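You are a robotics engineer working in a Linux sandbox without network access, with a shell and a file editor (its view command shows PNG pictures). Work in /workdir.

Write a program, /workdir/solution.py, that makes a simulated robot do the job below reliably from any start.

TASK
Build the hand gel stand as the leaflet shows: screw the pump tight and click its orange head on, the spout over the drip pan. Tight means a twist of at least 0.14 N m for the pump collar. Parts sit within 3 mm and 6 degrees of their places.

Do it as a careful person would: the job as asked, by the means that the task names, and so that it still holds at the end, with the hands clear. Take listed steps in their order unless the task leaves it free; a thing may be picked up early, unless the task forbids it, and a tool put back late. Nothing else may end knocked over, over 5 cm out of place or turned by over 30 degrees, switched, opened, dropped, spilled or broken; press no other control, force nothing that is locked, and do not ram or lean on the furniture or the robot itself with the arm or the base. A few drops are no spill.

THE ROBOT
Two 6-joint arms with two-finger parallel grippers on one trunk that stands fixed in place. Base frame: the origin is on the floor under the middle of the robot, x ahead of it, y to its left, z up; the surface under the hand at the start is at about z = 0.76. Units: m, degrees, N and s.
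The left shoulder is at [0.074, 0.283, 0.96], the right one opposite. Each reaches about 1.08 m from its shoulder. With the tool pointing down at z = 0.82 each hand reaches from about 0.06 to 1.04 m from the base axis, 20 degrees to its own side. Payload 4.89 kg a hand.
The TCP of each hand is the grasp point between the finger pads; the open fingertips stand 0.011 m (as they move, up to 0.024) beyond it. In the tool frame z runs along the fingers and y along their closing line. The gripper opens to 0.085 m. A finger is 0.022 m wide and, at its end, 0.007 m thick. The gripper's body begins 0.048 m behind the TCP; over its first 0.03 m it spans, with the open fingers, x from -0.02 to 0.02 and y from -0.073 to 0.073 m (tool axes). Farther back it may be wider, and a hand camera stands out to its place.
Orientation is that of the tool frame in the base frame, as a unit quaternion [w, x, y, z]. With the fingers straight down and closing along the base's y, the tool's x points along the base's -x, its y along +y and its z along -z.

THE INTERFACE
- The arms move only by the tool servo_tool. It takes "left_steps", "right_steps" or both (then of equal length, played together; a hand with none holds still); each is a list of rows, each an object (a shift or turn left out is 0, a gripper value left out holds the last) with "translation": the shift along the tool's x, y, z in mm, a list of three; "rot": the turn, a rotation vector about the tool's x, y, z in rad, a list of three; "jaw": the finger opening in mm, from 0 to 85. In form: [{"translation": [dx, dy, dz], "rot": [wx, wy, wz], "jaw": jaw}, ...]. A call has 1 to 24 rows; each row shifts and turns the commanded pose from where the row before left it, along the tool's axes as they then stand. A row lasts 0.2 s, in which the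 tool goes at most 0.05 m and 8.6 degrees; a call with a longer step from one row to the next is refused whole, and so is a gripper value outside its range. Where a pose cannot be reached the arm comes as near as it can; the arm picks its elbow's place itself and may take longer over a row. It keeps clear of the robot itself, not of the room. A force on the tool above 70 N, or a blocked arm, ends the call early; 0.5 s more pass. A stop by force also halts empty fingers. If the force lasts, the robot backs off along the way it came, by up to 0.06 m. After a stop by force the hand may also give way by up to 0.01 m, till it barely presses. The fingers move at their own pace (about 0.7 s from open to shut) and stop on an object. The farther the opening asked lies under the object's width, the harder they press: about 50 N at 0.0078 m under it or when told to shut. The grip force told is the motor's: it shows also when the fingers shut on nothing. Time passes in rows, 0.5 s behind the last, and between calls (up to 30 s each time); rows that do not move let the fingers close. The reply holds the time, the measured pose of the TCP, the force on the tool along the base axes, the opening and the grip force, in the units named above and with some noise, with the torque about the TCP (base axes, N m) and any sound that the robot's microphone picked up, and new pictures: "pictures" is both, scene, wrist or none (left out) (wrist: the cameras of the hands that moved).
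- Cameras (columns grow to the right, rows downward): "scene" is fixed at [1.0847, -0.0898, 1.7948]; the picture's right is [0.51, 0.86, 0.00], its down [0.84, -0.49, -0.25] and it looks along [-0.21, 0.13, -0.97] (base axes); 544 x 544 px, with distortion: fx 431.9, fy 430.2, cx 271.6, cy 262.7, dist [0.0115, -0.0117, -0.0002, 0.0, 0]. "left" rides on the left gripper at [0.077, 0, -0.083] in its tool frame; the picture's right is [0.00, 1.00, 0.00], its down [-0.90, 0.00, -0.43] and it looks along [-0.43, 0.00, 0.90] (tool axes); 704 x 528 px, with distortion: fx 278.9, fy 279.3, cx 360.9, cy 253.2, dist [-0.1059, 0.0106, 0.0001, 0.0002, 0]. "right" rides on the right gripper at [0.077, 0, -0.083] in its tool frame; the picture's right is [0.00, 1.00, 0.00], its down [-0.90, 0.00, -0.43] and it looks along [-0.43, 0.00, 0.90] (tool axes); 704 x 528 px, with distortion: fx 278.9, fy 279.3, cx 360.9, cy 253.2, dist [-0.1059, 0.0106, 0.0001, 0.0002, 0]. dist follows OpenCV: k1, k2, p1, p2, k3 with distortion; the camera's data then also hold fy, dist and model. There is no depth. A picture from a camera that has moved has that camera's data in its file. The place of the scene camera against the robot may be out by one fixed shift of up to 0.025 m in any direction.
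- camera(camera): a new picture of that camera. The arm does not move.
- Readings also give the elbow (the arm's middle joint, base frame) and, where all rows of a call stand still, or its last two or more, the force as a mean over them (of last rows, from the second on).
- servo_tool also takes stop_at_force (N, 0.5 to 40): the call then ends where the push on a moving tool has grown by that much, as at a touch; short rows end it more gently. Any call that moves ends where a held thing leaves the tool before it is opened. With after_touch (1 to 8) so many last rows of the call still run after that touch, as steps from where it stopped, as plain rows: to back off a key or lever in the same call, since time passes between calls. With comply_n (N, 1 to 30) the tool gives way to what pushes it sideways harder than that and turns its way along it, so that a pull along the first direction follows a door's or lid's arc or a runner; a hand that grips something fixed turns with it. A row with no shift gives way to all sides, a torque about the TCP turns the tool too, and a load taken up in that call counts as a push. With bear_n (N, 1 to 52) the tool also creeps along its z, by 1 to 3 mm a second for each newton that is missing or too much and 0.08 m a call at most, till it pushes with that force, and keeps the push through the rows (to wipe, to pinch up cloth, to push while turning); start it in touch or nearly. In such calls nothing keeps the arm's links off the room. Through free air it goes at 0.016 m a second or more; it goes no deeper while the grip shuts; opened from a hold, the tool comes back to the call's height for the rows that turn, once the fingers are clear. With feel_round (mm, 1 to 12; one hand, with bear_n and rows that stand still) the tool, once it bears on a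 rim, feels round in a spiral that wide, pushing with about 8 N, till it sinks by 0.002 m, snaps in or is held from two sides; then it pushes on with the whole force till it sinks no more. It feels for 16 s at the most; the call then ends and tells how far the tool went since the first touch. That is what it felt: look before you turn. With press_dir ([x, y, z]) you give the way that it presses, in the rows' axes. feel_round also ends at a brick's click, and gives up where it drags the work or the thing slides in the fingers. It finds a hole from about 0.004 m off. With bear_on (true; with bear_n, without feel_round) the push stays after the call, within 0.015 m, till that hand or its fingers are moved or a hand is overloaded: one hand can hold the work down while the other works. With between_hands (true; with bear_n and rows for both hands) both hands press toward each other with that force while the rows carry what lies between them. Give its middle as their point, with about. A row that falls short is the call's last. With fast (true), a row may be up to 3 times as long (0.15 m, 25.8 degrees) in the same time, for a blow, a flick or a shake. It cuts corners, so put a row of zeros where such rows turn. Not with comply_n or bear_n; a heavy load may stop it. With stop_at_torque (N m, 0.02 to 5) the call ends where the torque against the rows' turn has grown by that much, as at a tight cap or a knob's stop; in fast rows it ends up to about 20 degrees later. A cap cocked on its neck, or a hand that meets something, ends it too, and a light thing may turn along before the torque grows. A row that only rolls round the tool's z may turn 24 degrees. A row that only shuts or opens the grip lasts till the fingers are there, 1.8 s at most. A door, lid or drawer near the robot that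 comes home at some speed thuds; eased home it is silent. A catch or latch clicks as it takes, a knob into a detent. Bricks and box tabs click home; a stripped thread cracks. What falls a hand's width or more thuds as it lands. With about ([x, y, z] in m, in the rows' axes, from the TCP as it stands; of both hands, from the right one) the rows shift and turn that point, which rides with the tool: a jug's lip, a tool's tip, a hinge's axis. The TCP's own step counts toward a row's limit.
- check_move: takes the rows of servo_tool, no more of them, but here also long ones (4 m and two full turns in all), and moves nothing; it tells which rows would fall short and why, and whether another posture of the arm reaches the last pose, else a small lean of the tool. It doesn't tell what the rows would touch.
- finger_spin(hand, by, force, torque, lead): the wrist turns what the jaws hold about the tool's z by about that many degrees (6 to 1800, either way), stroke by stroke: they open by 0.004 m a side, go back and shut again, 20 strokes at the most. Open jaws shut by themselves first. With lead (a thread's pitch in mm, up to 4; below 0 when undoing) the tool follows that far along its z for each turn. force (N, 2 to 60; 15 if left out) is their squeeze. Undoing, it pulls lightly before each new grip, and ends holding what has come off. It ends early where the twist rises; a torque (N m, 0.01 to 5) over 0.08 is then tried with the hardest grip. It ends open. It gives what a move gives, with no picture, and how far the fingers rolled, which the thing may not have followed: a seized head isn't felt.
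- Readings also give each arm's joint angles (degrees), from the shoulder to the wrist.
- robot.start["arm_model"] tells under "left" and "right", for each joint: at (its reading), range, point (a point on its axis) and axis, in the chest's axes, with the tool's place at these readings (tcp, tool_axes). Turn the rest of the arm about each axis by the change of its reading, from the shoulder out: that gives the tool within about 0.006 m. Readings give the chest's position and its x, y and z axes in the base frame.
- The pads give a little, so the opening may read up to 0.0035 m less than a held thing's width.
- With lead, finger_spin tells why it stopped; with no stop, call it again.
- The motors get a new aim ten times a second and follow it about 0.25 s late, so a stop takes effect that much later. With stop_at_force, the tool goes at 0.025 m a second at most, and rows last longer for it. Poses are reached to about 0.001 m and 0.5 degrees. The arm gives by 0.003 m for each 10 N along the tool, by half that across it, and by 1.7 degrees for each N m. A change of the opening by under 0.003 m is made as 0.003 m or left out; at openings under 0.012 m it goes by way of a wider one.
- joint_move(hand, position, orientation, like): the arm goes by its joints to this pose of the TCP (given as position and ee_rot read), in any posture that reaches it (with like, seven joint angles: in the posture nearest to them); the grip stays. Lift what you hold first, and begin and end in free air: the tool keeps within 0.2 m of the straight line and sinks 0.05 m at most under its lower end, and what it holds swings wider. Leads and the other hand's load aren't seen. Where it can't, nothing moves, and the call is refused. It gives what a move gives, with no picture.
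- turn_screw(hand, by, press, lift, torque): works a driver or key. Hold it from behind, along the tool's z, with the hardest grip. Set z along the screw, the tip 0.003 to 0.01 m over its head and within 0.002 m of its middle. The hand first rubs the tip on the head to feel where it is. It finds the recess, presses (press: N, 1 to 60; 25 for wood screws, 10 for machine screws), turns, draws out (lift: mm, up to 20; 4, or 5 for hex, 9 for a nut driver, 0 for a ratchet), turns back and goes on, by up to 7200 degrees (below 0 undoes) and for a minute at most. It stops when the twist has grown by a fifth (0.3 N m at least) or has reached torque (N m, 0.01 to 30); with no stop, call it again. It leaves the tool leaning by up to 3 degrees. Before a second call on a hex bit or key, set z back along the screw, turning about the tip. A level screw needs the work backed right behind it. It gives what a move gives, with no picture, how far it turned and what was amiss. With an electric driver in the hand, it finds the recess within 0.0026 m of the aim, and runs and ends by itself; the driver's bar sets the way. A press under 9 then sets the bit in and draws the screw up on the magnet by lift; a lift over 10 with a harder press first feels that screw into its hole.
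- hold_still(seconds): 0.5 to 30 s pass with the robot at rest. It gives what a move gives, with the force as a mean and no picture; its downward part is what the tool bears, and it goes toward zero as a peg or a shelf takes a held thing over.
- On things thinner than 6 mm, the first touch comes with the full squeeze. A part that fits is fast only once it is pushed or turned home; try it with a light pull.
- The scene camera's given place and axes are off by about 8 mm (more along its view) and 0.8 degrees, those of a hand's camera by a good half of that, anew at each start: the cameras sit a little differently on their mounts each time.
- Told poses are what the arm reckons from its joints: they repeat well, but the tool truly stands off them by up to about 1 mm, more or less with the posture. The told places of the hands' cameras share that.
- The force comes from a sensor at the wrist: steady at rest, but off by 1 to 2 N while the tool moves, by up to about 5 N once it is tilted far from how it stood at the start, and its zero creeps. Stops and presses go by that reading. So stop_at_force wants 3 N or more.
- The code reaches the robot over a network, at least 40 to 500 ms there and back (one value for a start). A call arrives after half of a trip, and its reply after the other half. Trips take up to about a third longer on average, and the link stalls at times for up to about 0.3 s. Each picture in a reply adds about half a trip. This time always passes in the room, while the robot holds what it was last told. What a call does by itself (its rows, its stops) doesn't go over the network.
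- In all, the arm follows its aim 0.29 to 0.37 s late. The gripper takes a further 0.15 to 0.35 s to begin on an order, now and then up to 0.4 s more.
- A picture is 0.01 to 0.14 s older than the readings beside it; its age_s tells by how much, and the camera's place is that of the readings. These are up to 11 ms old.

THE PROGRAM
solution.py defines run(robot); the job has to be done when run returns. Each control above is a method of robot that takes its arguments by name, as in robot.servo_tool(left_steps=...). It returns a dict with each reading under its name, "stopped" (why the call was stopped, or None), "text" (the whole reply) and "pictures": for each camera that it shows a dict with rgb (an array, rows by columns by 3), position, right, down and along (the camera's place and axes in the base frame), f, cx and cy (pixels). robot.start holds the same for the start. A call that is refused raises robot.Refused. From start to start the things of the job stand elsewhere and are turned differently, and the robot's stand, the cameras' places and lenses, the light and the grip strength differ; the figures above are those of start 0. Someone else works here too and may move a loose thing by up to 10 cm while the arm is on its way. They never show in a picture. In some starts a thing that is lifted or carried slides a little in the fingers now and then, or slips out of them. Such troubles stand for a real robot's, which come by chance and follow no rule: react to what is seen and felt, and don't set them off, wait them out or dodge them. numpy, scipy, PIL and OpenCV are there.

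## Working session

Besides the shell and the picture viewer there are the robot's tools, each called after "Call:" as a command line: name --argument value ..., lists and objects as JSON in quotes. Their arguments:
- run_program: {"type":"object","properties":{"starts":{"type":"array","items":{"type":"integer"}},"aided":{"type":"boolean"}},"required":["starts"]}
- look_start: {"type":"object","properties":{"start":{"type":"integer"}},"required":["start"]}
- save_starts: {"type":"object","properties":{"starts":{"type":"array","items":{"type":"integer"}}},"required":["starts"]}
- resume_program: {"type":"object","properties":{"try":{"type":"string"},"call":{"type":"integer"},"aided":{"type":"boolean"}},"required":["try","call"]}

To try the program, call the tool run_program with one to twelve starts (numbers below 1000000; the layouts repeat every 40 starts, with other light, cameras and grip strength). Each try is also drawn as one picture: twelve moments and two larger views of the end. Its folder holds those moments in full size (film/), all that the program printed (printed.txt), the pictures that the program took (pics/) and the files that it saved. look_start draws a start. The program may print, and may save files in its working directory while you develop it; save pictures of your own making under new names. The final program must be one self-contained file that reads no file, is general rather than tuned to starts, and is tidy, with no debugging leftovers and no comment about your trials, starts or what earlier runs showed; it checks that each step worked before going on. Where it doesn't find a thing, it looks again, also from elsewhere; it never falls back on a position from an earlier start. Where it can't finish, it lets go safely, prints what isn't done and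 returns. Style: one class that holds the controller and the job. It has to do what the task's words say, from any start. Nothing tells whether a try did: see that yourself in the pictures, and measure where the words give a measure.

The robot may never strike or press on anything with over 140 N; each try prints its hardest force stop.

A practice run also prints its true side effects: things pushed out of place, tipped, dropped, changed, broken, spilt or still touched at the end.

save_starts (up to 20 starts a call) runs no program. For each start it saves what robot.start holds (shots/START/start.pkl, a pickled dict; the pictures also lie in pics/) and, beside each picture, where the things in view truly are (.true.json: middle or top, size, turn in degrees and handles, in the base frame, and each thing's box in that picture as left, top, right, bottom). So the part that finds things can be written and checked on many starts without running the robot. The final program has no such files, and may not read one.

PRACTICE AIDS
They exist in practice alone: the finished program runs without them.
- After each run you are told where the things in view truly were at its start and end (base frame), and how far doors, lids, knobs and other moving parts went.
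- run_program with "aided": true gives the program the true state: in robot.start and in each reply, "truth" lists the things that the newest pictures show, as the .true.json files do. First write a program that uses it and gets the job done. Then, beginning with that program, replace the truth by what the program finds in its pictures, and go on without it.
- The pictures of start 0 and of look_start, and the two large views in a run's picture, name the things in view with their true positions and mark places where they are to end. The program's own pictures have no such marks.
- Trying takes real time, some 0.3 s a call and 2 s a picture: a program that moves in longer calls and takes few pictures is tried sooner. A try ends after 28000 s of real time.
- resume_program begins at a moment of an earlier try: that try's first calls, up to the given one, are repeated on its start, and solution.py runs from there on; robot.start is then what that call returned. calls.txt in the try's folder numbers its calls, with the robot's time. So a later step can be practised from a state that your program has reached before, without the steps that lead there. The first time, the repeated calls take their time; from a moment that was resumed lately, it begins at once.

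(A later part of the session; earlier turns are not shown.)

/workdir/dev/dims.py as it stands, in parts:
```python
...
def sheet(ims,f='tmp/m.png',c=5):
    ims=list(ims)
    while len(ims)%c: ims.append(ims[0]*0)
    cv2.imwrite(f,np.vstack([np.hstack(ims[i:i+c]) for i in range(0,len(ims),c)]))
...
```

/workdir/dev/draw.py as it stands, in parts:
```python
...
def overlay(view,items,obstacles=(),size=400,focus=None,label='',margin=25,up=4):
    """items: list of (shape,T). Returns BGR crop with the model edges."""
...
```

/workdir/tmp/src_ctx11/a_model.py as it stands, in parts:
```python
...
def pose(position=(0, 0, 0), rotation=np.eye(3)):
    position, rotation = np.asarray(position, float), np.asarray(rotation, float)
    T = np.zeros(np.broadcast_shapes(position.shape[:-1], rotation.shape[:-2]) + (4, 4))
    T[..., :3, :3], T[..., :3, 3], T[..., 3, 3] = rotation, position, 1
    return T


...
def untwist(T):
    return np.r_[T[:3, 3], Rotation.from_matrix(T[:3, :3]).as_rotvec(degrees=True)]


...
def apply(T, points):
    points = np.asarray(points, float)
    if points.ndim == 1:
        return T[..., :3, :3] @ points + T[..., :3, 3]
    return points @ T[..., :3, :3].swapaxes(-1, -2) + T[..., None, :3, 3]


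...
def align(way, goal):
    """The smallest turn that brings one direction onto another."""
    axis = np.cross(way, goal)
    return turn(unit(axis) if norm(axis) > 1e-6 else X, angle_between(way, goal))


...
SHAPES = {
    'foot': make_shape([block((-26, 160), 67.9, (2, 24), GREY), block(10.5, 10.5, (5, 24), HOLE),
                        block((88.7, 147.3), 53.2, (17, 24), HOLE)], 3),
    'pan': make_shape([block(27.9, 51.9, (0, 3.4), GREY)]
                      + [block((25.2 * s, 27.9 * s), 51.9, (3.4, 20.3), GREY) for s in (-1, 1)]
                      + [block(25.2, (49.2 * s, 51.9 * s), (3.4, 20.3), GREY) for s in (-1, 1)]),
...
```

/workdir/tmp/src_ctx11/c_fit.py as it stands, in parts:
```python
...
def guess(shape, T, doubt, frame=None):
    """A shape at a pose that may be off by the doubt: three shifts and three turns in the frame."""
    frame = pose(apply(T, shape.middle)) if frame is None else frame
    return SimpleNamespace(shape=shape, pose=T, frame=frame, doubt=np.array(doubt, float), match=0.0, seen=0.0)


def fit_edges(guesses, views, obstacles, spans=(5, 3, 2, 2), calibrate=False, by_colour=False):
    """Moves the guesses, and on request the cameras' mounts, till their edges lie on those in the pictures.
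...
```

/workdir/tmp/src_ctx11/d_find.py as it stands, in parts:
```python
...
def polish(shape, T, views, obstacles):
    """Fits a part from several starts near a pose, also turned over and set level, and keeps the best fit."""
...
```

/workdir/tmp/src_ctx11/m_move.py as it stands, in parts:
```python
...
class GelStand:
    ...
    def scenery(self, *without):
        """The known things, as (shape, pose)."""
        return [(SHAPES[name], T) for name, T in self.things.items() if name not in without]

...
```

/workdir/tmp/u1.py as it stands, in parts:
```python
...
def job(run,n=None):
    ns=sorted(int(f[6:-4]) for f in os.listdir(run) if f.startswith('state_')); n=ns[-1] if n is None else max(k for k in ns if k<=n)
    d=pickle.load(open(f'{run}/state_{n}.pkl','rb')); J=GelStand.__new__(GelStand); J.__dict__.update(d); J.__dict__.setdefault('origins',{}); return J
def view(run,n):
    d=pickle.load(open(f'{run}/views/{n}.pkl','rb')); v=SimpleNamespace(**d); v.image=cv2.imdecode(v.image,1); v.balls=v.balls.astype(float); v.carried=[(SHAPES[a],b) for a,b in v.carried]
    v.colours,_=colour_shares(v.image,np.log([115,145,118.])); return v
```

```bash
cd /workdir && cat src/d_find.py
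```

```text
def soft(value, width):
    return 0.5 + 0.5 * np.tanh(value / width)


def colour_shares(image, reference):
    """How much (of 255) each pixel has of each of the colours, judged against the green of the board.
    Returns that green too; the reference stands in for it where the picture shows little of the board."""
    light = np.log(cv2.GaussianBlur(image.astype(np.float32), (0, 0), 0.8) + 6)
    red, blue = light[..., 0] - light[..., 1], light[..., 2] - light[..., 1]
    board = (red < -0.08) & (blue < 0) & (red + blue < -0.22) & (light[..., 1] > 3.8)
    if board.mean() > 0.02:
        reference = np.median(light[board], axis=0)
    light = light - reference.astype(np.float32)
    red, blue, bright = light[..., 0] - light[..., 1], light[..., 2] - light[..., 1], light.mean(2)
    glow = light[..., 0] + red + blue  # an orange part is brighter and less yellow than the wood around it
    nearby = cv2.medianBlur(np.clip(128 + 50 * glow[::4, ::4], 128, 255).astype(np.uint8), 27)
    glow = glow - (cv2.resize(nearby.astype(np.float32), glow.shape[::-1]) - 128) / 50
    cool = soft(blue - 0.5 * red - 0.24, 0.07)
    navy = cool * soft(blue + 0.6 * red - 0.3, 0.06)
    orange = soft(red - 0.43, 0.06) * soft(glow - 0.22, 0.12)
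    neutral = soft(red + blue - 0.16, 0.07) * soft(0.22 - abs(red - blue), 0.07)
    white, grey = neutral * soft(bright + 0.45, 0.2), neutral * soft(bright + 1, 0.2)
    green = soft(0.14 - np.hypot(red, blue), 0.04) * soft(bright + 1.1, 0.2)
    shares = np.dstack([navy, orange, white, green, np.minimum(white + cool - navy, 1), grey])
    return (255 * shares + 0.5).astype(np.uint8), reference


def colour_room(views, low, high, step, obstacles):
    """For each colour and each cell of a box, how surely the views show that colour there."""
    counts = np.ceil((np.array(high) - low) / step / 4).astype(int)
    shares, fine = np.zeros((GREY + 1, *4 * counts), np.float32), step * lattice(*[np.arange(4) - 1.5] * 3)
    for x in range(counts[0]):
        slab = low + step * (4 * lattice(x, range(counts[1]), range(counts[2])) + 1.5)
        total, weight = np.zeros((len(slab), len(fine), GREY + 1)), np.full((len(slab), 1, 1), 0.3)
        for view in views:
            if (seen := in_sight(view, slab, obstacles)).any():
                near = np.minimum(350 / norm(slab[seen] - view.told[:3, 3], axis=1), 1.4)[:, None, None] ** 2
                pixels = project(view, apply(inv(eye_of(view)), slab[seen, None] + fine))
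                total[seen] += near * sample(view.colours, pixels) / 255
                weight[seen] += near
        total = (total / weight).reshape(*counts[1:], 4, 4, 4, -1).transpose(5, 2, 0, 3, 1, 4)
        shares[:, 4 * x:4 * x + 4] = total.reshape(GREY + 1, 4, *4 * counts[1:]) ** 2
    return SimpleNamespace(low=np.array(low), step=step, shares=shares)


def make_probes(colour, inner, outer):
    """Points where a colour should be and points where it should not, with weights that add up to 1 and -1."""
    groups = [np.random.default_rng(0).permutation(points)[:150] for points in (inner, outer)]
    weights = [np.full(len(points), sign / len(points)) for points, sign in zip(groups, (1, -1))]
    return SimpleNamespace(colour=colour, points=np.concatenate(groups), weights=np.concatenate(weights, dtype='f4'))


def probes_of(shape, up):
    """Probes in a shape's skin and beside it, as it is seen from above."""
    mine = (shape.skin_colour == shape.tint) | (shape.tint == LABEL)
    outer, nudges = shape.skin + 7 * shape.normal, 3 * np.r_[np.eye(3), -np.eye(3)]
    beside = ~np.any([hidden(shape, 1e5 * up, outer - 200 * up + nudge) for nudge in nudges], 0)
    return make_probes(shape.tint, (shape.skin - shape.normal)[mine], outer[beside])


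def colour_fit(room, probes, poses):
    """How well the probes, at each of the poses, fit the colours in the room."""
    cells = np.moveaxis((apply(poses, probes.points) - room.low) / room.step, -1, 0)
    return map_coordinates(room.shares[probes.colour], cells, order=1, mode='nearest') @ probes.weights


def search_colours(room, probes, turns, spots, count):
    """The poses, of the turns at the spots, in which the probes best fit the colours in the room; best first."""
    points = apply(turns, probes.points)
    reach = norm(points, axis=2).max()
    cells, offsets = (np.round(some / room.step).astype(int) for some in (spots - room.low, points))
    before = np.maximum(-cells.min(0) - offsets.min((0, 1)), 0)
    after = np.maximum(cells.max(0) + offsets.max((0, 1)) + 1 - room.shares.shape[1:], 0)
    padded = np.pad(room.shares[probes.colour], np.c_[before, after], 'edge')
    strides = np.array(padded.strides) // padded.itemsize
    first = (cells + before) @ strides
    scores = np.array([padded.ravel()[first[:, None] + offset] @ probes.weights for offset in offsets @ strides])
    found = []
    for _ in range(count):
        k, at = np.unravel_index(scores.argmax(), scores.shape)
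        found.append(pose(spots[at]) @ turns[k])
        alike = norm(points - points[k], axis=2).mean(1) < reach / 4
        scores[np.ix_(alike, norm(spots - spots[at], axis=1) < reach / 3)] = -1
    return found


def ground(things, points):
    """The height of the table, or of the board, foot or scale on it, under the points."""
    height = np.full(points.shape[:-1], TABLE)
    for name, frame in (('board', 'board'), ('foot', 'foot'), ('beside', 'board')):
        centre, half = SHAPES[name].centre[0], SHAPES[name].half[0]
        over = (abs(apply(inv(things[frame]), points) - centre)[..., :2] < half[:2]).all(-1)
        height = np.where(over, np.maximum(height, things[frame][2, 3] + centre[2] + half[2]), height)
    return height


def relief(things, names):
    """A function that tells how high the ground, with these parts on it, is under points."""
    def cells(points):
        return tuple(np.moveaxis(np.clip(points[..., :2] / 5 + 300, 0, 599).astype(int), -1, 0))

    tops = np.zeros((600, 600))
    for name in names:
        skin = apply(things[name], SHAPES[name].skin)
        np.maximum.at(tops, cells(skin), skin[:, 2])
    tops = cv2.dilate(tops, np.ones((3, 3)))
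    return lambda points: np.maximum(ground(things, points), tops[cells(points)])


def grounded(shape, T, things):
    """The pose set down on the ground, if it is nearly there."""
    points = apply(T, shape.edge)
    gap = np.percentile(points[:, 2] - ground(things, points), 1)
    return pose(-gap * Z) @ T if abs(gap) < 4 else T


def resting(shape, up, yaws):
    """Turns of a shape that lies on the origin's level with this direction up, its middle over the origin."""
    T = align(up, Z)
    T = pose(-apply(T, shape.middle) * (1, 1, 0) - apply(T, shape.edge)[:, 2].min() * Z) @ T
    return turn(Z, np.asarray(yaws, float)) @ T


def nestle(room, probes, shape, T, floor):
    """Shifts, turns and tilts a shape on the floor till it lies low and fits the colours best."""
    random = np.random.default_rng(0)
    rim = random.permutation(shape.edge)[:120]
    for size in (1, 1, 0.8, 0.6, 0.5, 0.4, 0.3):
        steps = random.normal(0, size, (70, 6)) * (3, 3, 0, 8, 8, 8) * (random.random((70, 6)) < 0.6)
        middle = pose(apply(T, shape.middle))
        tries = middle @ twist(np.r_[np.zeros((1, 6)), steps]) @ inv(middle) @ T
        points = apply(tries, rim)
        tries[:, 2, 3] += (floor(points) - points[..., 2]).max(1)
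        scores = colour_fit(room, probes, tries)
        best = np.argmax(scores - 0.5 * apply(tries, shape.middle)[:, 2] / shape.radius)
        T = tries[best]
    return SimpleNamespace(pose=T, probes=probes, colour=scores[best])


def same_place(name, A, B, within):
    """Whether two poses of a part are nearly the same, its symmetries aside."""
    corners = lattice(*np.c_[SHAPES[name].low, SHAPES[name].high])
    return norm(apply(A @ PARTS[name].same, corners) - apply(B, corners), axis=2).mean(1).min() < within


def clearest(views, shape, T, obstacles, count):
    """The views that show most of a thing."""
    points = apply(T, shape.balls[:, :3])
    worth = [in_sight(view, points, obstacles).sum() / norm(view.told[:3, 3] - points[0]) for view in views]
    return [views[k] for k in np.argsort(worth)[::-1][:count]]


def fit_part(shape, T, views, obstacles, rough):
    """Fits a part to the pictures: a rough pose first by the outline of its colour."""
    if rough:
        found = guess(shape, T, (5, 5, 4, 10, 10, 10))
        fit_edges([found], views, obstacles, (10, 6, 4), by_colour=True)
        T = found.pose
    found = guess(shape, T, (3, 3, 3, 5, 5, 5))
    fit_edges([found], views, obstacles, (3, 2, 2))
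    return found


def evidence(found):
    """How much edge a fit explains beyond chance.  Undersides are plain and fit easily, so they count less."""
    return found.seen * (found.match - 0.45) * (0.5 if found.pose[2, 2] < -0.5 else 1)


def polish(shape, T, views, obstacles):
    """Fits a part from several starts near a pose, also turned over and set level, and keeps the best fit."""
    random, middle, up = np.random.default_rng(0), pose(shape.middle), T[2, :3]
    flips = twist(np.c_[np.zeros((4, 3)), 180 * np.eye(4, 3, -1)])
    if abs(up).max() < 0.999:
        flips = np.r_[flips, align(np.where(abs(up) == abs(up).max(), up, 0), up) @ flips]
    flips = middle @ flips @ inv(middle)
    fits = [fit_part(shape, T @ flip, views, obstacles, rough) for flip in flips for rough in (False, True)]
    for size in (1, 0.7, 0.5):
        best = max(fits, key=evidence)
        nudges = middle @ twist(random.normal(0, size, (2, 6)) * (2, 2, 2, 4, 4, 4)) @ inv(middle)
        fits += [fit_part(shape, best.pose @ nudge, views, obstacles, False) for nudge in nudges]
    return max(fits, key=evidence)


def find_part(name, room, views, things, fallen):
    """The best fit of a part in the room, or None.  A fallen part may lean any way, and lie on other parts."""
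    shape, rough = SHAPES[name], []
    floor = relief(things, PARTS.keys() & things.keys() if fallen else ())
    ups, each, most = (np.r_[PARTS[name].rests, ALL_ROUND], 2, 24) if fallen else (PARTS[name].rests, 6, 9)
    obstacles = [(SHAPES[other], T) for other, T in things.items()]
    shares = cv2.dilate(room.shares[shape.tint].max(2), np.ones((5, 5)))
    spots = np.argwhere(shares[::2, ::2] > 0.3) * 2 * room.step + room.low[:2]
    spots = np.c_[spots, floor(np.pad(spots, ((0, 0), (0, 1))))]
    taken = obstacles + [(SHAPES['beside'], things['board']), (SHAPES['easel'], things['leaflet'])]
    spots = spots[clearance(np.pad(spots + 8 * Z, ((0, 0), (0, 1))), taken) > 2]
    spots = np.r_[spots, spots[spots[:, 2] == TABLE] + BOARD * Z]  # a part may jut out over the board's edge
    if not len(spots):
        return None
    for up in ups:
        probes = probes_of(shape, up)
        rough += [nestle(room, probes, shape, T, floor)
                  for T in search_colours(room, probes, resting(shape, up, range(0, 360, 12)), spots, each)]
    fits, tried = [], []
    for start in sorted(rough, key=lambda start: -start.colour):
        near = [T for T in tried if norm(apply(T, shape.middle) - apply(start.pose, shape.middle)) < shape.radius]
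        if len(tried) < most and len(near) < most / 3 and not any(same_place(name, start.pose, T, 6) for T in near):
            tried.append(start.pose)
            found = fit_part(shape, start.pose, clearest(views, shape, start.pose, obstacles, 5), obstacles, True)
            fits.append((found.match + 0.5 * colour_fit(room, start.probes, found.pose), found.pose))
    T = max(fits, key=lambda pair: pair[0])[1]
    found = polish(shape, T, clearest(views, shape, T, obstacles, 5), obstacles)
    return found if np.median(clearance(carry(found.pose, shape.balls), taken)) > -2 else None


def find_parts(names, views, things, points, least):
    """The poses of those of the parts that show, with at least this match, on the stretch of table under the points."""
    things = dict(things)
    room = colour_room(views, np.r_[points.min(0)[:2], TABLE + 1], np.r_[points.max(0)[:2], TABLE + 155], 3,
                       [(SHAPES[name], T) for name, T in things.items() if name not in PARTS])

    def blank(shape, T):
        middle, reach = (apply(T, shape.middle) - room.low) / room.step, (shape.radius + 10) / room.step
        spans = [np.flatnonzero(abs(np.arange(count) - at) < reach) for count, at in zip(room.shares.shape[1:], middle)]
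        cells = np.stack(np.meshgrid(*spans), -1).reshape(-1, 3)
        x, y, z = cells[distance(shape, apply(inv(T), room.low + room.step * cells)) <= 7].T
        room.shares[:, x, y, z] = 0

    for name in PARTS.keys() & things.keys():
        blank(SHAPES[name], things[name])
    rounds = zip(np.maximum((0.72, 0.62, 0.62, 0), least), (False, False, True, False))
    for wanted, fallen in dict.fromkeys(rounds):
        for name in [name for name in names if name not in things]:
            best = find_part(name, room, views, things, fallen)
            if best and best.match > wanted and best.seen > 100:
                things[name] = best.pose
                blank(best.shape, best.pose)
    return {name: things[name] for name in names if name in things}


def find_board(views):
    """The poses of the board and the foot on it, with how well they match the pictures; measures the cameras too."""
    room = colour_room(views, (250, -700, TABLE + BOARD), (1300, 700, TABLE + BOARD + 1), 5, [])
    green = cv2.morphologyEx((room.shares[GREEN, :, :, 0] > 0.25).astype(np.uint8), cv2.MORPH_OPEN, np.ones((4, 4)))
    patches = cv2.findContours(green, cv2.RETR_EXTERNAL, cv2.CHAIN_APPROX_SIMPLE)[0]
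    if not patches:
        return None
    largest = max(cv2.contourArea(patch) for patch in patches)
    large = [patch for patch in patches if cv2.contourArea(patch) > largest / 8]
    (y, x), (wide, high), angle = cv2.minAreaRect(np.concatenate(large))
    tries = []
    for flip in (0, 180):
        T = pose((room.low[0] + 5 * x, room.low[1] + 5 * y, TABLE)) @ turn(Z, flip - angle + 90 * (high > wide))
        guesses = [guess(SHAPES['board'], T, (10, 10, 0.2, 0.05, 0.05, 2)),
                   guess(SHAPES['foot'], T @ pose((-50, 0, BOARD)), (8, 8, 0.2, 0.05, 0.05, 3))]
        for view in views:
            view.mount[:] = 0
        fit_edges(guesses, views, [], (12, 8, 5, 3, 2, 2), calibrate=True)
        tries.append((guesses, [view.mount.copy() for view in views]))
    guesses, mounts = max(tries, key=lambda tried: sum(g.match for g in tried[0]))
    for view, mount in zip(views, mounts):
        view.mount[:] = mount
    return guesses


def find_leaflet(views, board):
    """The leaflet leans back behind the board; its lower half shows best against the table."""
    spots = apply(board, lattice(np.arange(-360, -150, 6), np.arange(-280, 281, 6), 0))
    room = colour_room(views, spots.min(0) - (150, 270, 0), spots.max(0) + (150, 270, 150), 6, [])
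    heights = np.arange(8, 150, 12)
    rim = np.r_[lattice(0, (-222, -235, 222, 235), heights), lattice((12, 24), np.arange(-200, 201, 16), -6)]
    sheet = np.r_[lattice(0, (-198, -185, 185, 198), heights), lattice(0, np.arange(-180, 181, 20), (10, 25, 90))]
    turns = pose(rotation=board[:3, :3]) @ turn(Z, np.arange(-15, 16, 3.0)) @ turn(Y, -27)
    T = search_colours(room, make_probes(WHITE, sheet, rim), turns, spots, 1)[0]
    found = guess(SHAPES['leaflet'], T, (8, 8, 0.5, 0.2, 0.2, 2), pose(T[:3, 3]))
    fit_edges([found], views, [], (8, 6, 4, 3))
    return found
```

```bash
cd /workdir && python tmp/v1.py runs/053_start121 279 298 && cat tmp/u1.py && sed -n 245,290p src/a_model.py && cat src/n_look.py
```

```text
exec(open('/workdir/dev/lib.py').read())
import os
def job(run,n=None):
    ns=sorted(int(f[6:-4]) for f in os.listdir(run) if f.startswith('state_')); n=ns[-1] if n is None else max(k for k in ns if k<=n)
    d=pickle.load(open(f'{run}/state_{n}.pkl','rb')); J=GelStand.__new__(GelStand); J.__dict__.update(d); J.__dict__.setdefault('origins',{}); return J
def view(run,n):
    d=pickle.load(open(f'{run}/views/{n}.pkl','rb')); v=SimpleNamespace(**d); v.image=cv2.imdecode(v.image,1); v.balls=v.balls.astype(float); v.carried=[(SHAPES[a],b) for a,b in v.carried]
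    v.colours,_=colour_shares(v.image,np.log([115,145,118.])); return v

def radial(width, spots, angles):
    """Grips on something round and upright, with the closing axis turned from y by each of the angles."""
    return [(turn(Z, angle)[:3, 1], width, spots) for angle in angles]


# In the leaflet's order.
PARTS = {
    'pan': part((118, 0, 17.7), [('foot', 7)], symmetries(2), [Z, -Z, X, Y],
                [(X, 55.8, lattice(0, (-30, 0, 30), (12, 16))), (X, 2.7, lattice(26.5, (-24, 24), 14)),
                 (Y, 2.7, lattice((-13, -5, 5, 13), 50.5, 14))], [(Z, 20.3, lattice(0, (-45, 45), 10.2))]),
    'grid': part((118, 0, 21.5), [('pan', 17), ('pan', 7)], symmetries(2), [Z, (0.58, 0, -0.82), (0.98, 0, 0.2)],
                 [(X, 4, lattice(0, (-6, 0, 6), 22.5)), (Y, 31, lattice(0, 0, 23))],
                 [(X, 48, lattice(0, (-30, 0, 30), 11.5)), (Y, 2.5, lattice((-15, 15), 44.85, (-3, 3)))]),
    'post': part((0, 0, 5), [('foot', 19)], symmetries(4, 190), [Z, X],
                 [(X, 19.8, lattice(0, 0, (95, 130, 155, 172)))]),
    'cradle': part((0, 0, 24.4), [('post', 171), ('foot', 0)], symmetries(1, 29.5), [Z, (0.29, 0.96, 0)],
                   [(Y, 29.6, lattice((-6, 4, 14), 0, (15, 22))), (Y, 55.8, lattice((42, 56, 70), 0, (13, 20))),
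                    (X, 2.8, lattice(82.4, (-8, 0, 8), (17, 25)))]),
    'sleeve': part((0, 0, 54.2), [('post', 141), ('foot', 0)], symmetries(4, 55.9), [Z, X],
                   [(X, 27.4, lattice(0, (-8, 0, 8), (20, 32, 44)))], [(Z, 55.9, lattice(0, 0, 28))]),
    'bottle': part((56, 0, 24), [('cradle', 29)], symmetries(4), [Z, X],
                   [(X, 48, lattice(0, (-10, 0, 10), (45, 58, 72)))] + radial(27, lattice(0, 0, 97), (0, 30, 60)),
                   push=13),
    'ring': part((0, 0, 110.8), [('post', 85), ('bottle', 23)], symmetries(1),
                 [Z, (-0.21, 0, -0.98), (0.13, 0.99, 0), (0.13, -0.99, 0), X],
                 [(Y, 29.6, lattice((-7, 0, 7), 0, (11, 15))), (X, 29.6, lattice(0, (-5, 5), 15))]
                 + radial(48, lattice(56, 0, 7), (-30, 0, 30)),
                 [(Z, 19.6, lattice(0, 0, 9.8)), (Z, 5.7, lattice(56, (-17, 17), 2.85))]),
    'pump': part((56, 0, 125), [('bottle', 90), ('bottle', 9)], symmetries(24), [X],
                 [(X, 33.8, lattice(0, (-4, 0, 4), (7, 10.5, 14)))],
                 [(X, 10, lattice(0, 0, 37)), (X, 5, lattice(0, 0, (-20, -40)))]),
    'head': part((56, 0, 150), [('pump', 10)], symmetries(1), [Z, -Z, (-0.2, 0.97, 0.1), (-0.2, -0.97, 0.1)],
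                 radial(28.4, lattice(0, 0, (10, 14)), (-20, 0, 20)),  # at wider angles a pad pushes the spout aside
                 radial(28.4, lattice(0, 0, (10, 14)), (-40, 40)) + radial(26, lattice(0, 0, (1, 4)), (-78, 78))
                 + radial(63.6, lattice(18, 0, (9, 11, 13)), (-78, 78))
                 + [(Y, 9.2, lattice(32, 0, 15)), (Z, 18.4, lattice(0, 0, 9.2))]),
    'sign': part((0, 0, 173.6), [('post', 22)], symmetries(2), [Z, (0.98, 0, -0.19), (0, 0.54, 0.84)],
                 [(X, 5, lattice(0, (-40, 0, 40), (60, 78))), (Y, 29.6, lattice((-8, 0, 8), 0, (6, 12, 18))),
                  (X, 29.6, lattice(0, (-6, 0, 6), (12, 18)))]),
}
PLAINEST_FIRST = ('cradle', 'sign', 'bottle', 'grid', 'ring', 'pan', 'pump', 'sleeve', 'head', 'post')
ALL_ROUND = unit([way for way in lattice(*[range(-2, 3)] * 3) if abs(way).max() == 2 and way.sum() % 2 == 0])
HOLDER = pose((-95, -150, 11))
COLLAR = 33.8
PITCH = 3.0
THREAD = 6.0

    # -------------------------------------------------------------------------------------------------- looking
    def view_of(self, camera, picture):
        balls = [np.r_[carry(self.tool(side), hand_balls(self.gap(side))),
                       forward(side, self.angles(side))[1]] for side in SIDES]
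        return make_view(camera, picture, self.mounts[camera], np.concatenate(balls))

    def look(self, side):
        view = self.view_of(side, self.robot.camera(camera=side)['pictures'][side])
        view.colours, self.greens[side] = colour_shares(view.image, self.greens[side])
        view.carried = self.carried(side, self.tool(side))
        return view

    def carried(self, side, tool):
        """What the hand holds at this tool pose, as a list of (shape, pose)."""
        held = self.held
        return [(SHAPES[held.name], tool @ held.pose)] if held and held.side == side else []

    def best_view(self, side, tools, points, normals, taken):
        """Of these tool poses the one that best shows a surface, and from a side that it was not seen from."""
        balls, scenery = self.load(side), self.scenery()
        tools = tools[tools[:, 2, 2] < -0.1]
        room = room_for(side, tools, balls, self.obstacles()).min(1)
        tools = tools[room > min(20, max(room.max(initial=0) - 3, 4))]
        if not len(tools):
            return None
        cameras = tools @ CAMERA
        ways = cameras[:, None, :3, 3] - points
        worth, ways = np.maximum((ways * normals).sum(2), 0) / norm(ways, axis=2) ** 2, unit(ways)
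        ease = np.exp(-abs((joints(side, tools) - self.angles(side)) * (1, 1, 1, 1, 1, 0.5)).max(1) / 400
                      - (angle_between(tools[:, :3, 2], -Z) / 100) ** 2)
        for view in taken:
            aside = norm(ways - unit(view.told[:3, 3] - points), axis=2)
            worth *= np.where(in_sight(view, points, scenery), np.clip(aside, 0.15, 0.75), 1)
            ease *= np.where(view.camera == side, 0.9 + 0.1 * norm(cameras[:, :3, 0] - view.told[:3, 0], axis=1), 1)
        view = self.view_of(side, self.lenses[side])
        pixels = project(view, apply(inv(cameras), points)) - view.middle
        order = np.argsort(-ease * (worth * (abs(pixels + (0, 95)) < (270, 135)).all(2)).sum(1))[:40]
        merits = []
        for k in order:
            view.told, view.carried = cameras[k], self.carried(side, tools[k])
            view.balls = carry(tools[k], hand_balls(self.gap(side)))
            merits.append(ease[k] * worth[k] @ in_sight(view, points, scenery))
        return tools[order[np.argmax(merits)]] if max(merits) > 0 else None

    def photograph(self, side, tools, points, normals, count, taken=()):
        """Takes pictures of a surface from several of these tool poses."""
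        self.use(side)
        some, views = self.random.permutation(len(points))[:250], list(taken)
        for _ in range(count):
            goal = self.best_view(side, tools, points[some], normals[some], views)
            if goal is not None:
                tools = tools[norm(tools[:, :3] - goal[:3], axis=(1, 2)) > 1e-6]
                if way := self.route(side, goal):
                    self.travel(side, goal, way)
                    views.append(self.look(side))
        return views

    def scan(self, points, count, distance, views=()):
        """Takes pictures of a stretch of the table with both hands."""
        for side in SIDES:
            tools = self.random.permutation(around(self.random.permutation(points)[:40], distance))[:5000]
            views = self.photograph(side, tools, points, Z + 0 * points, count, views)
        return views

    def inspect(self, side, name, count, distances=(190, 250), taken=()):
        """Takes close pictures of a thing from several sides."""
        shape, T = SHAPES[name], self.things[name]
        tools = np.concatenate([around([apply(T, shape.middle)], distance) for distance in distances])
        points, normals = apply(T, shape.skin + shape.normal), shape.normal @ T[:3, :3].T
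        return self.photograph(side, tools, points, normals, count, taken)
```

View /workdir/tmp/o.png

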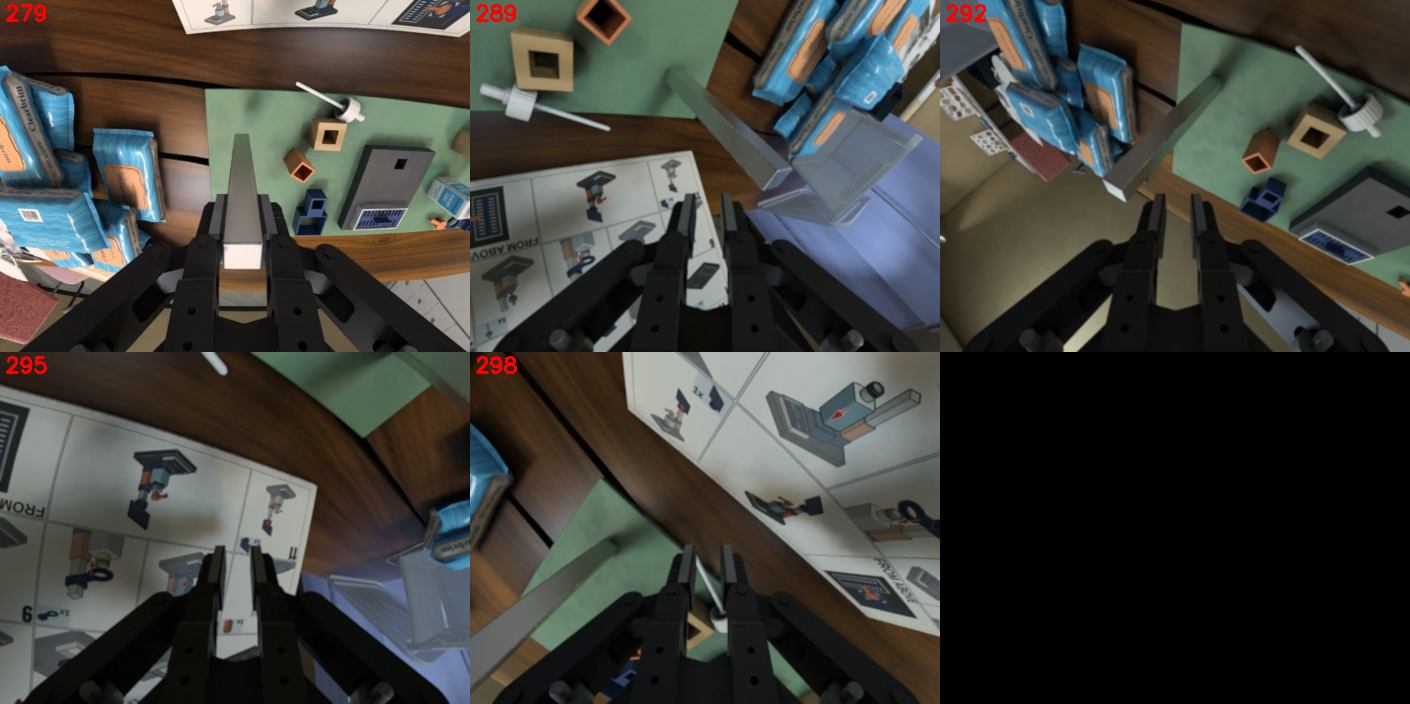

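```bash
cd /workdir && cat src/c_fit.py | sed -n 1,164p; cat > tmp/t40.py <<'E'
exec(open('/workdir/tmp/u1.py').read())
run='runs/053_start121'
J=job(run,283)
T=J.things['post']; print(untwist(T))
views=[view(run,n) for n in (289,292)]
sc=J.scenery('post')
S=SHAPES['post']
f=polish(S,T,views,sc); print('polish',f.match,f.seen,untwist(f.pose).round(1))
top=apply(T,172*Z)
L=pose(top)@align(T[:3,2],Z)@pose(-top)@T
print('level',untwist(L).round(1))
f=polish(S,L,views,sc); print('polish level',f.match,f.seen,untwist(f.pose).round(1))
for spans in ((3,2,2),(8,5,3,2,2),(12,8,5,3,2,2)):
  for A in (T,L):
    f=guess(S,A,(3,3,3,5,5,5)); fit_edges([f],views,sc,spans); print(spans,f.match,f.seen,untwist(f.pose).round(1))
E
python tmp/t40.py
```

```text
# ---------------------------------------------------------------------------------------------------- pictures
def make_view(camera, picture, mount, balls):
    """A picture with its camera.  The mount, shared by all views of a camera, corrects the camera's told place."""
    u, _, v = np.linalg.svd(np.c_[picture['right'], picture['down'], picture['along']])
    return SimpleNamespace(camera=camera, image=np.array(picture['rgb'], np.uint8), mount=mount, balls=balls,
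                           told=pose(1000 * np.array(picture['position']), u @ v), lens=picture['dist'],
                           focus=np.array([picture['f'], picture['fy']]),
                           middle=np.array([picture['cx'], picture['cy']]), colours=None, carried=[])


def eye_of(view):
    return view.told @ twist(view.mount)


def project(view, points):
    """Pixels of points in the camera's frame."""
    flat = points[..., :2] / np.maximum(points[..., 2:], 1)
    square = np.minimum(flat[..., :1] ** 2 + flat[..., 1:] ** 2, 4)
    return flat * (1 + view.lens[0] * square + view.lens[1] * square ** 2) * view.focus + view.middle


def sample(image, pixels, blend=cv2.INTER_LINEAR):
    flat = np.asarray(pixels, np.float32).reshape(-1, 2)
    padded = np.zeros((len(flat) // 512 + 1, 512, 2), np.float32)
    padded.reshape(-1, 2)[:len(flat)] = flat
    values = cv2.remap(image, padded, None, blend, borderMode=cv2.BORDER_REPLICATE)
    return values.reshape(-1, image.shape[2])[:len(flat)].reshape(pixels.shape[:-1] + (-1,)).astype(np.float32)


def in_sight(view, points, obstacles=()):
    """Which points the view shows: inside the picture, and hidden neither by the robot nor by the obstacles."""
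    camera = eye_of(view)
    eye = camera[:3, 3]
    pixels = project(view, apply(inv(camera), points))
    seen = ((pixels > 6) & (pixels < np.array(view.image.shape[1::-1]) - 7)).all(1)
    seen &= (points - eye) @ camera[:3, 2] > 20
    if not seen.any():
        return seen
    way, length = unit(points[seen] - eye), norm(points[seen] - eye, axis=1)
    axis = unit(way.mean(0))
    spread = angle_between(way, axis).max()

    def in_cone(centres, radii):
        far = norm(centres - eye, axis=-1)
        wide = np.degrees(np.arcsin(np.minimum(radii / far, 1)))
        return (far - radii < length.max()) & ((angle_between(centres - eye, axis) < spread + wide) | (far < radii))

    balls = view.balls[in_cone(view.balls[:, :3], view.balls[:, 3] + 1)]
    balls = balls[(balls[:, :3] - eye) @ camera[:3, 2] > balls[:, 3]]
    along = np.minimum(way @ (balls[:, :3] - eye).T, length[:, None] + 2)
    miss = norm(balls[:, :3] - eye, axis=1) ** 2 - 2 * along * (way @ (balls[:, :3] - eye).T) + along ** 2
    free = (miss > (balls[:, 3] + 1) ** 2).all(1)
    for shape, T in [*obstacles, *view.carried]:
        if in_cone(apply(T, shape.middle), shape.radius):
            free &= ~hidden(shape, apply(inv(T), eye), apply(inv(T), points[seen]))
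    seen[seen] = free
    return seen


def outline(view, shape, T, obstacles, outer_only=False):
    """The edge points of a shape that a view shows, in the shape's frame, with their pixels' normals and weights.
    On request only those against the background, with their normals pointing out."""
    to_camera = inv(eye_of(view)) @ T
    eye = inv(to_camera)[:3, 3]
    points, ways = [shape.edge], [shape.edge_way]
    for k in np.flatnonzero(shape.round & shape.solid):
        x, y, _ = eye - shape.centre[k]
        radius, _, half = shape.half[k]
        if np.hypot(x, y) > 1.2 * radius:
            for a in np.arctan2(y, x) + np.array([-1, 1]) * np.arccos(radius / np.hypot(x, y)):
                heights = np.linspace(-half, half, int(half) + 2)[1:-1]
                points.append(shape.centre[k] + lattice(radius * np.cos(a), radius * np.sin(a), heights))
                ways.append(np.tile(Z, (len(heights), 1)))
    points, ways = np.concatenate(points), np.concatenate(ways)
    keep = ~hidden(shape, eye, points)
    keep[keep] = in_sight(view, apply(T, points[keep]), obstacles)
    points, ways = points[keep], ways[keep]
    if outer_only:
        ray = unit(points - eye)
        beside = points + np.multiply.outer((0.7, 5, -0.7, -5), unit(np.cross(ways, ray)))
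        free = ~hidden(shape, eye, (eye + 2 * (beside - eye)).reshape(-1, 3)).reshape(2, 2, -1).any(1)
        for k in np.flatnonzero(shape.paint & (shape.colour != shape.tint)):
            free &= (abs(points - shape.centre[k]) > shape.half[k] + 0.1).any(1)
        points, ways = np.r_[points[free[0]], points[free[1]]], np.r_[ways[free[0]], -ways[free[1]]]
    along = project(view, apply(to_camera, points + ways)) - project(view, apply(to_camera, points))
    return points, unit(along)[:, ::-1] * (1, -1), np.minimum(norm(along, axis=1), 1.5)


def nearest_edges(view, pixels, normals, span, colour=None):
    """For each pixel the way along its normal to the best edge within the span, and how plain that edge is.
    With a colour, only edges at which that colour ends count."""
    offsets = np.arange(-span - 2, span + 2.01, 0.5)
    line = pixels[:, None] + offsets[:, None] * normals[:, None]
    lines = line + np.multiply.outer((-1.5, 0, 1.5), normals[:, None, ::-1] * (1, -1))
    if colour is None:
        profile = sample(view.image, lines, cv2.INTER_CUBIC).mean(0)
        slope = 2 * norm(gaussian_filter1d(profile, 1.2, axis=1, order=1), axis=2)
    else:
        profile = 30 / 255 * sample(view.colours, lines).mean(0)[..., [colour]]
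        slope = 2 * np.maximum(-gaussian_filter1d(profile[..., 0], 1.5, axis=1, order=1), 0)
    before, at, after, offsets = slope[:, 3:-5], slope[:, 4:-4], slope[:, 5:-3], offsets[4:-4]
    score = np.where((at >= before) & (at > after), np.sqrt(at) * np.exp(-(offsets / span) ** 2), 0)
    best = np.arange(len(pixels)), score.argmax(1)
    fine = 0.25 * (before - after)[best] / np.minimum((before - 2 * at + after)[best], -1e-6)
    faint = 2.5 + profile.mean((1, 2)) / 25
    return offsets[best[1]] + np.clip(fine, -0.5, 0.5), np.minimum(at[best] / faint, 1) ** 2 * (score[best] > 0)


def guess(shape, T, doubt, frame=None):
    """A shape at a pose that may be off by the doubt: three shifts and three turns in the frame."""
    frame = pose(apply(T, shape.middle)) if frame is None else frame
    return SimpleNamespace(shape=shape, pose=T, frame=frame, doubt=np.array(doubt, float), match=0.0, seen=0.0)


def fit_edges(guesses, views, obstacles, spans=(5, 3, 2, 2), calibrate=False, by_colour=False):
    """Moves the guesses, and on request the cameras' mounts, till their edges lie on those in the pictures.
    Each guess is told how much edge was in sight (seen) and what share of that was found (match)."""
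    mounts = {view.camera: view.mount for view in views} if calibrate else {}
    doubts = [g.doubt for g in guesses] + [(0.3, 0.3, 0.3, 0.04, 0.04, 0.04)] * len(views)
    doubts += [(4, 4, 8, 0.5, 0.5, 0.5)] * len(mounts)
    spread = np.diag(np.ravel(doubts) ** 2)
    for j, view in enumerate(views, len(guesses)):  # blurred, bevelled edges leave a small thing's distance in doubt
        first = guesses[0].shape
        way = apply(inv(eye_of(view)) @ guesses[0].pose, first.middle) * 0.4 / np.median(first.high - first.low)
        spread[6 * j:6 * j + 3, 6 * j:6 * j + 3] += np.outer(way, way)
    prior = inv(spread)
    state = np.zeros((len(doubts), 6))
    state[len(guesses) + len(views):] = np.reshape(list(mounts.values()), (-1, 6))
    starts = [inv(g.frame) @ g.pose for g in guesses]
    for span in spans:
        found = []
        for (i, g), (j, view) in itertools.product(enumerate(guesses), enumerate(views, len(guesses))):
            others = obstacles + [(o.shape, o.pose) for o in guesses if o is not g]
            points, normals, weights = outline(view, g.shape, g.pose, others, by_colour)
            if len(points):
                pixels = project(view, apply(inv(eye_of(view) @ twist(state[j])) @ g.pose, points))
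                offsets, plain = nearest_edges(view, pixels, normals, span, g.shape.tint if by_colour else None)
                found.append((i, j, view, points, normals, pixels + offsets[:, None] * normals, weights, plain))
        for _ in range(3):
            matrix, pull, tally = prior.copy(), prior @ state.ravel(), np.zeros((len(guesses), 2))
            for i, j, view, points, normals, targets, weights, plain in found:
                g, camera = guesses[i], eye_of(view) @ twist(state[j])
                seen = apply(inv(camera) @ g.pose, points)
                misses = ((project(view, seen + np.r_[[0 * X], np.eye(3) / 10][:, None]) - targets) * normals).sum(-1)
                miss, slope = misses[0], 10 * (misses[1:] - misses[0]).T
                push = slope @ camera[:3, :3].T @ g.frame[:3, :3]
                lever = apply(inv(g.frame) @ g.pose, points)
                by_camera = -np.c_[slope, np.radians(np.cross(seen, slope))]
                blocks = {i: np.c_[push, np.radians(np.cross(lever, push))], j: by_camera}
                if calibrate:
                    blocks[len(guesses) + len(views) + list(mounts).index(view.camera)] = by_camera
                jacobian = np.hstack(list(blocks.values()))
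                index = np.concatenate([6 * k + np.arange(6) for k in blocks])
                trust = weights * plain / (1 + (miss / (0.3 * span)) ** 2) ** 2 * min(1.0, 300 / weights.sum())
                matrix[np.ix_(index, index)] += jacobian.T @ (jacobian * trust[:, None])
                pull[index] += jacobian.T @ (trust * miss)
                tally[i] += weights @ (plain * np.exp(-miss ** 2)), weights.sum()
            state -= np.linalg.solve(matrix, pull).reshape(-1, 6)
            for g, start, step, (match, seen) in zip(guesses, starts, state, tally):
                g.pose, g.match, g.seen = g.frame @ twist(step) @ start, match / max(seen, 1), seen
            for mount, step in zip(mounts.values(), state[len(guesses) + len(views):]):
                mount[:] = step
[ 740.65 -264.2   770.93    0.03   -0.35    0.32]
polish 0.6516241175123486 720.1345890574007 [ 746.  -264.7  959.4 -179.6   -0.    -0.2]
level [ 739.6 -264.3  770.9    0.    -0.     0.3]
polish level 0.4555245519190204 639.6471670293156 [ 740.7 -267.1  773.7   -0.2    0.   -27.3]
(3, 2, 2) 0.14173181132698434 767.8873856454976 [ 739.5 -264.5  771.    -0.1    0.2   -0.2]
(3, 2, 2) 0.14485727010872193 768.0185110634943 [ 739.  -264.5  771.1   -0.1    0.3   -0.8]
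(8, 5, 3, 2, 2) 0.3845589943234836 765.6393192110233 [ 746.7 -264.   772.1   -1.    -2.2    1.8]
(8, 5, 3, 2, 2) 0.351916383165043 774.177283846911 [ 739.3 -260.1  772.9    0.5   -0.3   -2. ]
(12, 8, 5, 3, 2, 2) 0.47265888372995124 764.7432128069443 [ 746.5 -264.   772.4   -0.9   -1.4   -1. ]
(12, 8, 5, 3, 2, 2) 0.4211499737465622 763.4412212429875 [ 746.8 -264.   773.1   -1.4   -2.6   -1.6]
```

```bash
cd /workdir && sed -n 1,60p dev/draw.py; grep -n "'leaflet'\|'easel'\|'beside'" src/a_model.py; ls runs/053_start121/views | sort -n | awk -F. '$1>=298 && $1<=420' | tr '\n' ' '; ls runs/053_start121 | grep state | sort -V | tr '\n' ' '
```

```text
NAMES={'foot':'gel stand foot','pan':'drip pan','grid':'drip grid','post':'square post','cradle':'bottle cradle','sleeve':'spacer sleeve','bottle':'empty refill bottle','ring':'neck ring','pump':'pump collar','head':'pump head','sign':'hand gel sign','board':'green parts board','leaflet':'gel stand leaflet'}
def overlay(view,items,obstacles=(),size=400,focus=None,label='',margin=25,up=4):
    """items: list of (shape,T). Returns BGR crop with the model edges."""
    U=[project(view,apply(inv(eye_of(view))@T,outline(view,s,T,list(obstacles))[0])) for s,T in items]
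    A=np.concatenate([project(view,apply(inv(eye_of(view))@T,s.edge)) for s,T in (focus or items)])
    H,W=view.image.shape[:2]
    lo=np.clip(A.min(0),0,(W,H))-margin; hi=np.clip(A.max(0),0,(W,H))+margin; c=(lo+hi)/2; r=max((hi-lo).max()/2,30); k=size/(2*r)
    M=np.array([[k,0,size/2-k*c[0]],[0,k,size/2-k*c[1]]])
    im=cv2.warpAffine(view.image[...,::-1].clip(0,255).astype('u1'),M,(size,size),flags=cv2.INTER_CUBIC)
    for u,col in zip(U,itertools.cycle([(0,0,255),(0,255,255),(255,0,255),(255,255,0)])):
        for p in u@M[:,:2].T+M[:,2]: cv2.circle(im,(int(p[0]*16),int(p[1]*16)),10,col,-1,cv2.LINE_AA,4)
    cv2.putText(im,label,(3,13),cv2.FONT_HERSHEY_SIMPLEX,0.42,(0,0,0),3);cv2.putText(im,label,(3,13),cv2.FONT_HERSHEY_SIMPLEX,0.42,(255,255,255),1)
    return im
def sheet(ims,c=4,out='/workdir/tmp/m.png'):
    h=max(i.shape[0] for i in ims);w=max(i.shape[1] for i in ims); M=np.zeros(((len(ims)+c-1)//c*h,c*w,3),'u1')
    for k,i in enumerate(ims): M[k//c*h:k//c*h+i.shape[0],k%c*w:k%c*w+i.shape[1]]=i
    cv2.imwrite(out,M)
def true_pose(name,t):
    """Only right for upright things."""
    T=turn(Z,t['yaw']-90.); s=SHAPES[name]; mid=s.middle.copy()
    if name=='foot': mid[2]=12
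    T[:3,3]=1000*np.array(t['centre'])-T[:3,:3]@mid
    if name=='board': T[2,3]=760
    return T
def true_leaflet(t):
    # frame: origin at the middle of the sheet's lower edge, z up the sheet, x out of its face
    T=pose(np.r_[1000*np.array(t['centre'][:2]),760])@turn(Z,t['yaw']-90.)
    return T@pose((96.5,0,0))@turn(Y,-27.)
def rough_pose(name,t):
    if name=='leaflet': return true_leaflet(t)
    T=true_pose(name,t)
    if t['tilt']>45:
        T=turn(Z,t['yaw']-90.)@turn(Y if name=='sign' else X,float(t['tilt'])); T[:3,3]=1000*np.array(t['centre'])-T[:3,:3]@SHAPES[name].middle
    return T
215:    'leaflet': make_shape([block(1, 210, (0, 297), WHITE)], 6),
217:    'beside': make_shape([block((-115, 55), (370, 590), (0, 18), PLAIN), block((-118, 58), (367, 593), (0, 21), PLAIN),
222:    'easel': make_shape([block((-back, 2), 214, (-5, top), PLAIN)
298.pkl 304.pkl 306.pkl 308.pkl 310.pkl 316.pkl 318.pkl 325.pkl 328.pkl 330.pkl 333.pkl 335.pkl 338.pkl 343.pkl 346.pkl 350.pkl 354.pkl 357.pkl 360.pkl 363.pkl 365.pkl 367.pkl 369.pkl 371.pkl 374.pkl 376.pkl 378.pkl 380.pkl 382.pkl 384.pkl 386.pkl 388.pkl 391.pkl 393.pkl 395.pkl 399.pkl 404.pkl 406.pkl 412.pkl 414.pkl 419.pkl state_58.pkl state_86.pkl state_121.pkl state_148.pkl state_153.pkl state_173.pkl state_203.pkl state_209.pkl state_283.pkl state_298.pkl state_306.pkl state_365.pkl state_369.pkl state_374.pkl state_378.pkl state_382.pkl state_386.pkl state_391.pkl state_410.pkl state_414.pkl state_436.pkl state_442.pkl state_460.pkl state_464.pkl state_468.pkl state_472.pkl state_476.pkl state_480.pkl state_484.pkl state_501.pkl state_508.pkl state_534.pkl state_607.pkl state_611.pkl state_669.pkl state_750.pkl state_801.pkl state_832.pkl state_837.pkl state_859.pkl state_889.pkl state_894.pkl state_928.pkl state_946.pkl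 state_979.pkl state_997.pkl state_1025.pkl state_1030.pkl state_1060.pkl state_1065.pkl state_1085.pkl state_1115.pkl state_1119.pkl state_1149.pkl state_1154.pkl state_1303.pkl state_1323.pkl state_1357.pkl state_1365.pkl state_1373.pkl state_1398.pkl state_1403.pkl state_1427.pkl 
```

```bash
cd /workdir && sed -n 208,230p src/a_model.py && cat > tmp/t41.py <<'E'
exec(open('/workdir/tmp/u1.py').read())
run='runs/053_start121'
ims=[]
for st,ns in ((306,(304,306)),(391,(388,391)),(414,(412,414))):
    J=job(run,st); T=J.things['post']
    print(st, untwist(inv(J.things['leaflet'])@T).round(1), apply(inv(J.things['leaflet'])@T,SHAPES['post'].middle).round(1))
    for n in ns:
        v=view(run,n); ims.append(overlay(v,[(SHAPES['post'],T)],size=400,label=str(n),margin=60))
sheet(ims,3,'/workdir/tmp/o.png')
E
python tmp/t41.py
```

```text
                        block((10, 49.5), 4.6, (12.4, 17.5), ORANGE), block((43.5, 49.5), 3.5, (7.2, 12.4), ORANGE)]),
    'sign': make_shape([block(14.8, 14.8, (0, 25.6), NAVY), block(2.5, 54.7, (25.6, 88.9), NAVY),
                        block(2.5, 54.7, (25.6, 41.2), WHITE, 'paint')]),
    # The board carries the post's holder and two wooden blocks.
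    'board': make_shape([block(154.5, 339.5, (0, BOARD), GREEN), block((-117, -73), (-172, -128), (BOARD, 40.3), PLAIN),
                         block((-115, -75), (130, 170), (BOARD, 96.5), PLAIN),
                         block((-104, -86), (256, 274), (BOARD, 24), PLAIN)], 5),
    'leaflet': make_shape([block(1, 210, (0, 297), WHITE)], 6),
    # Room to keep out of.  Beyond the board's ends stand a scale and a spray bottle, and packs of wipes and a tub.
    'beside': make_shape([block((-115, 55), (370, 590), (0, 18), PLAIN), block((-118, 58), (367, 593), (0, 21), PLAIN),
                          block((-500, -250), (630, 900), (0, 290), PLAIN), block(250, (620, 900), (0, 50), PLAIN),
                          block((-110, 400), (-740, -420), (0, 60), PLAIN),
                          block((-220, 400), (-740, -465), (0, 155), PLAIN),
                          block(600, (-1300, -740), (0, 330), PLAIN)], 200),
    'easel': make_shape([block((-back, 2), 214, (-5, top), PLAIN)
                         for back, top in ((175, 115), (115, 195), (55, 265), (10, 302))], 50),
    'unseen room': make_shape([block((330, 1500), 1500, (-500, 0), PLAIN)], 400),
    'hand room': make_shape([block((-80, 110), 90, (-330, 30), PLAIN)], 50),
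}


def symmetries(count, over=None):
    """Turns that leave a part as it was: so many about its z and, with a height, also end over end."""
306 [  0.7 -16.7  15.1  50.8  91.9 -92.1] [   1.  -111.7   15.5]
391 [ -9.4 -33.3   3.9  86.2 -29.9  30. ] [  -9.4 -128.3    4.1]
414 [ -9.  -24.7   5.7  77.1  55.3 -55.4] [  -9.1 -119.7    5.7]
```

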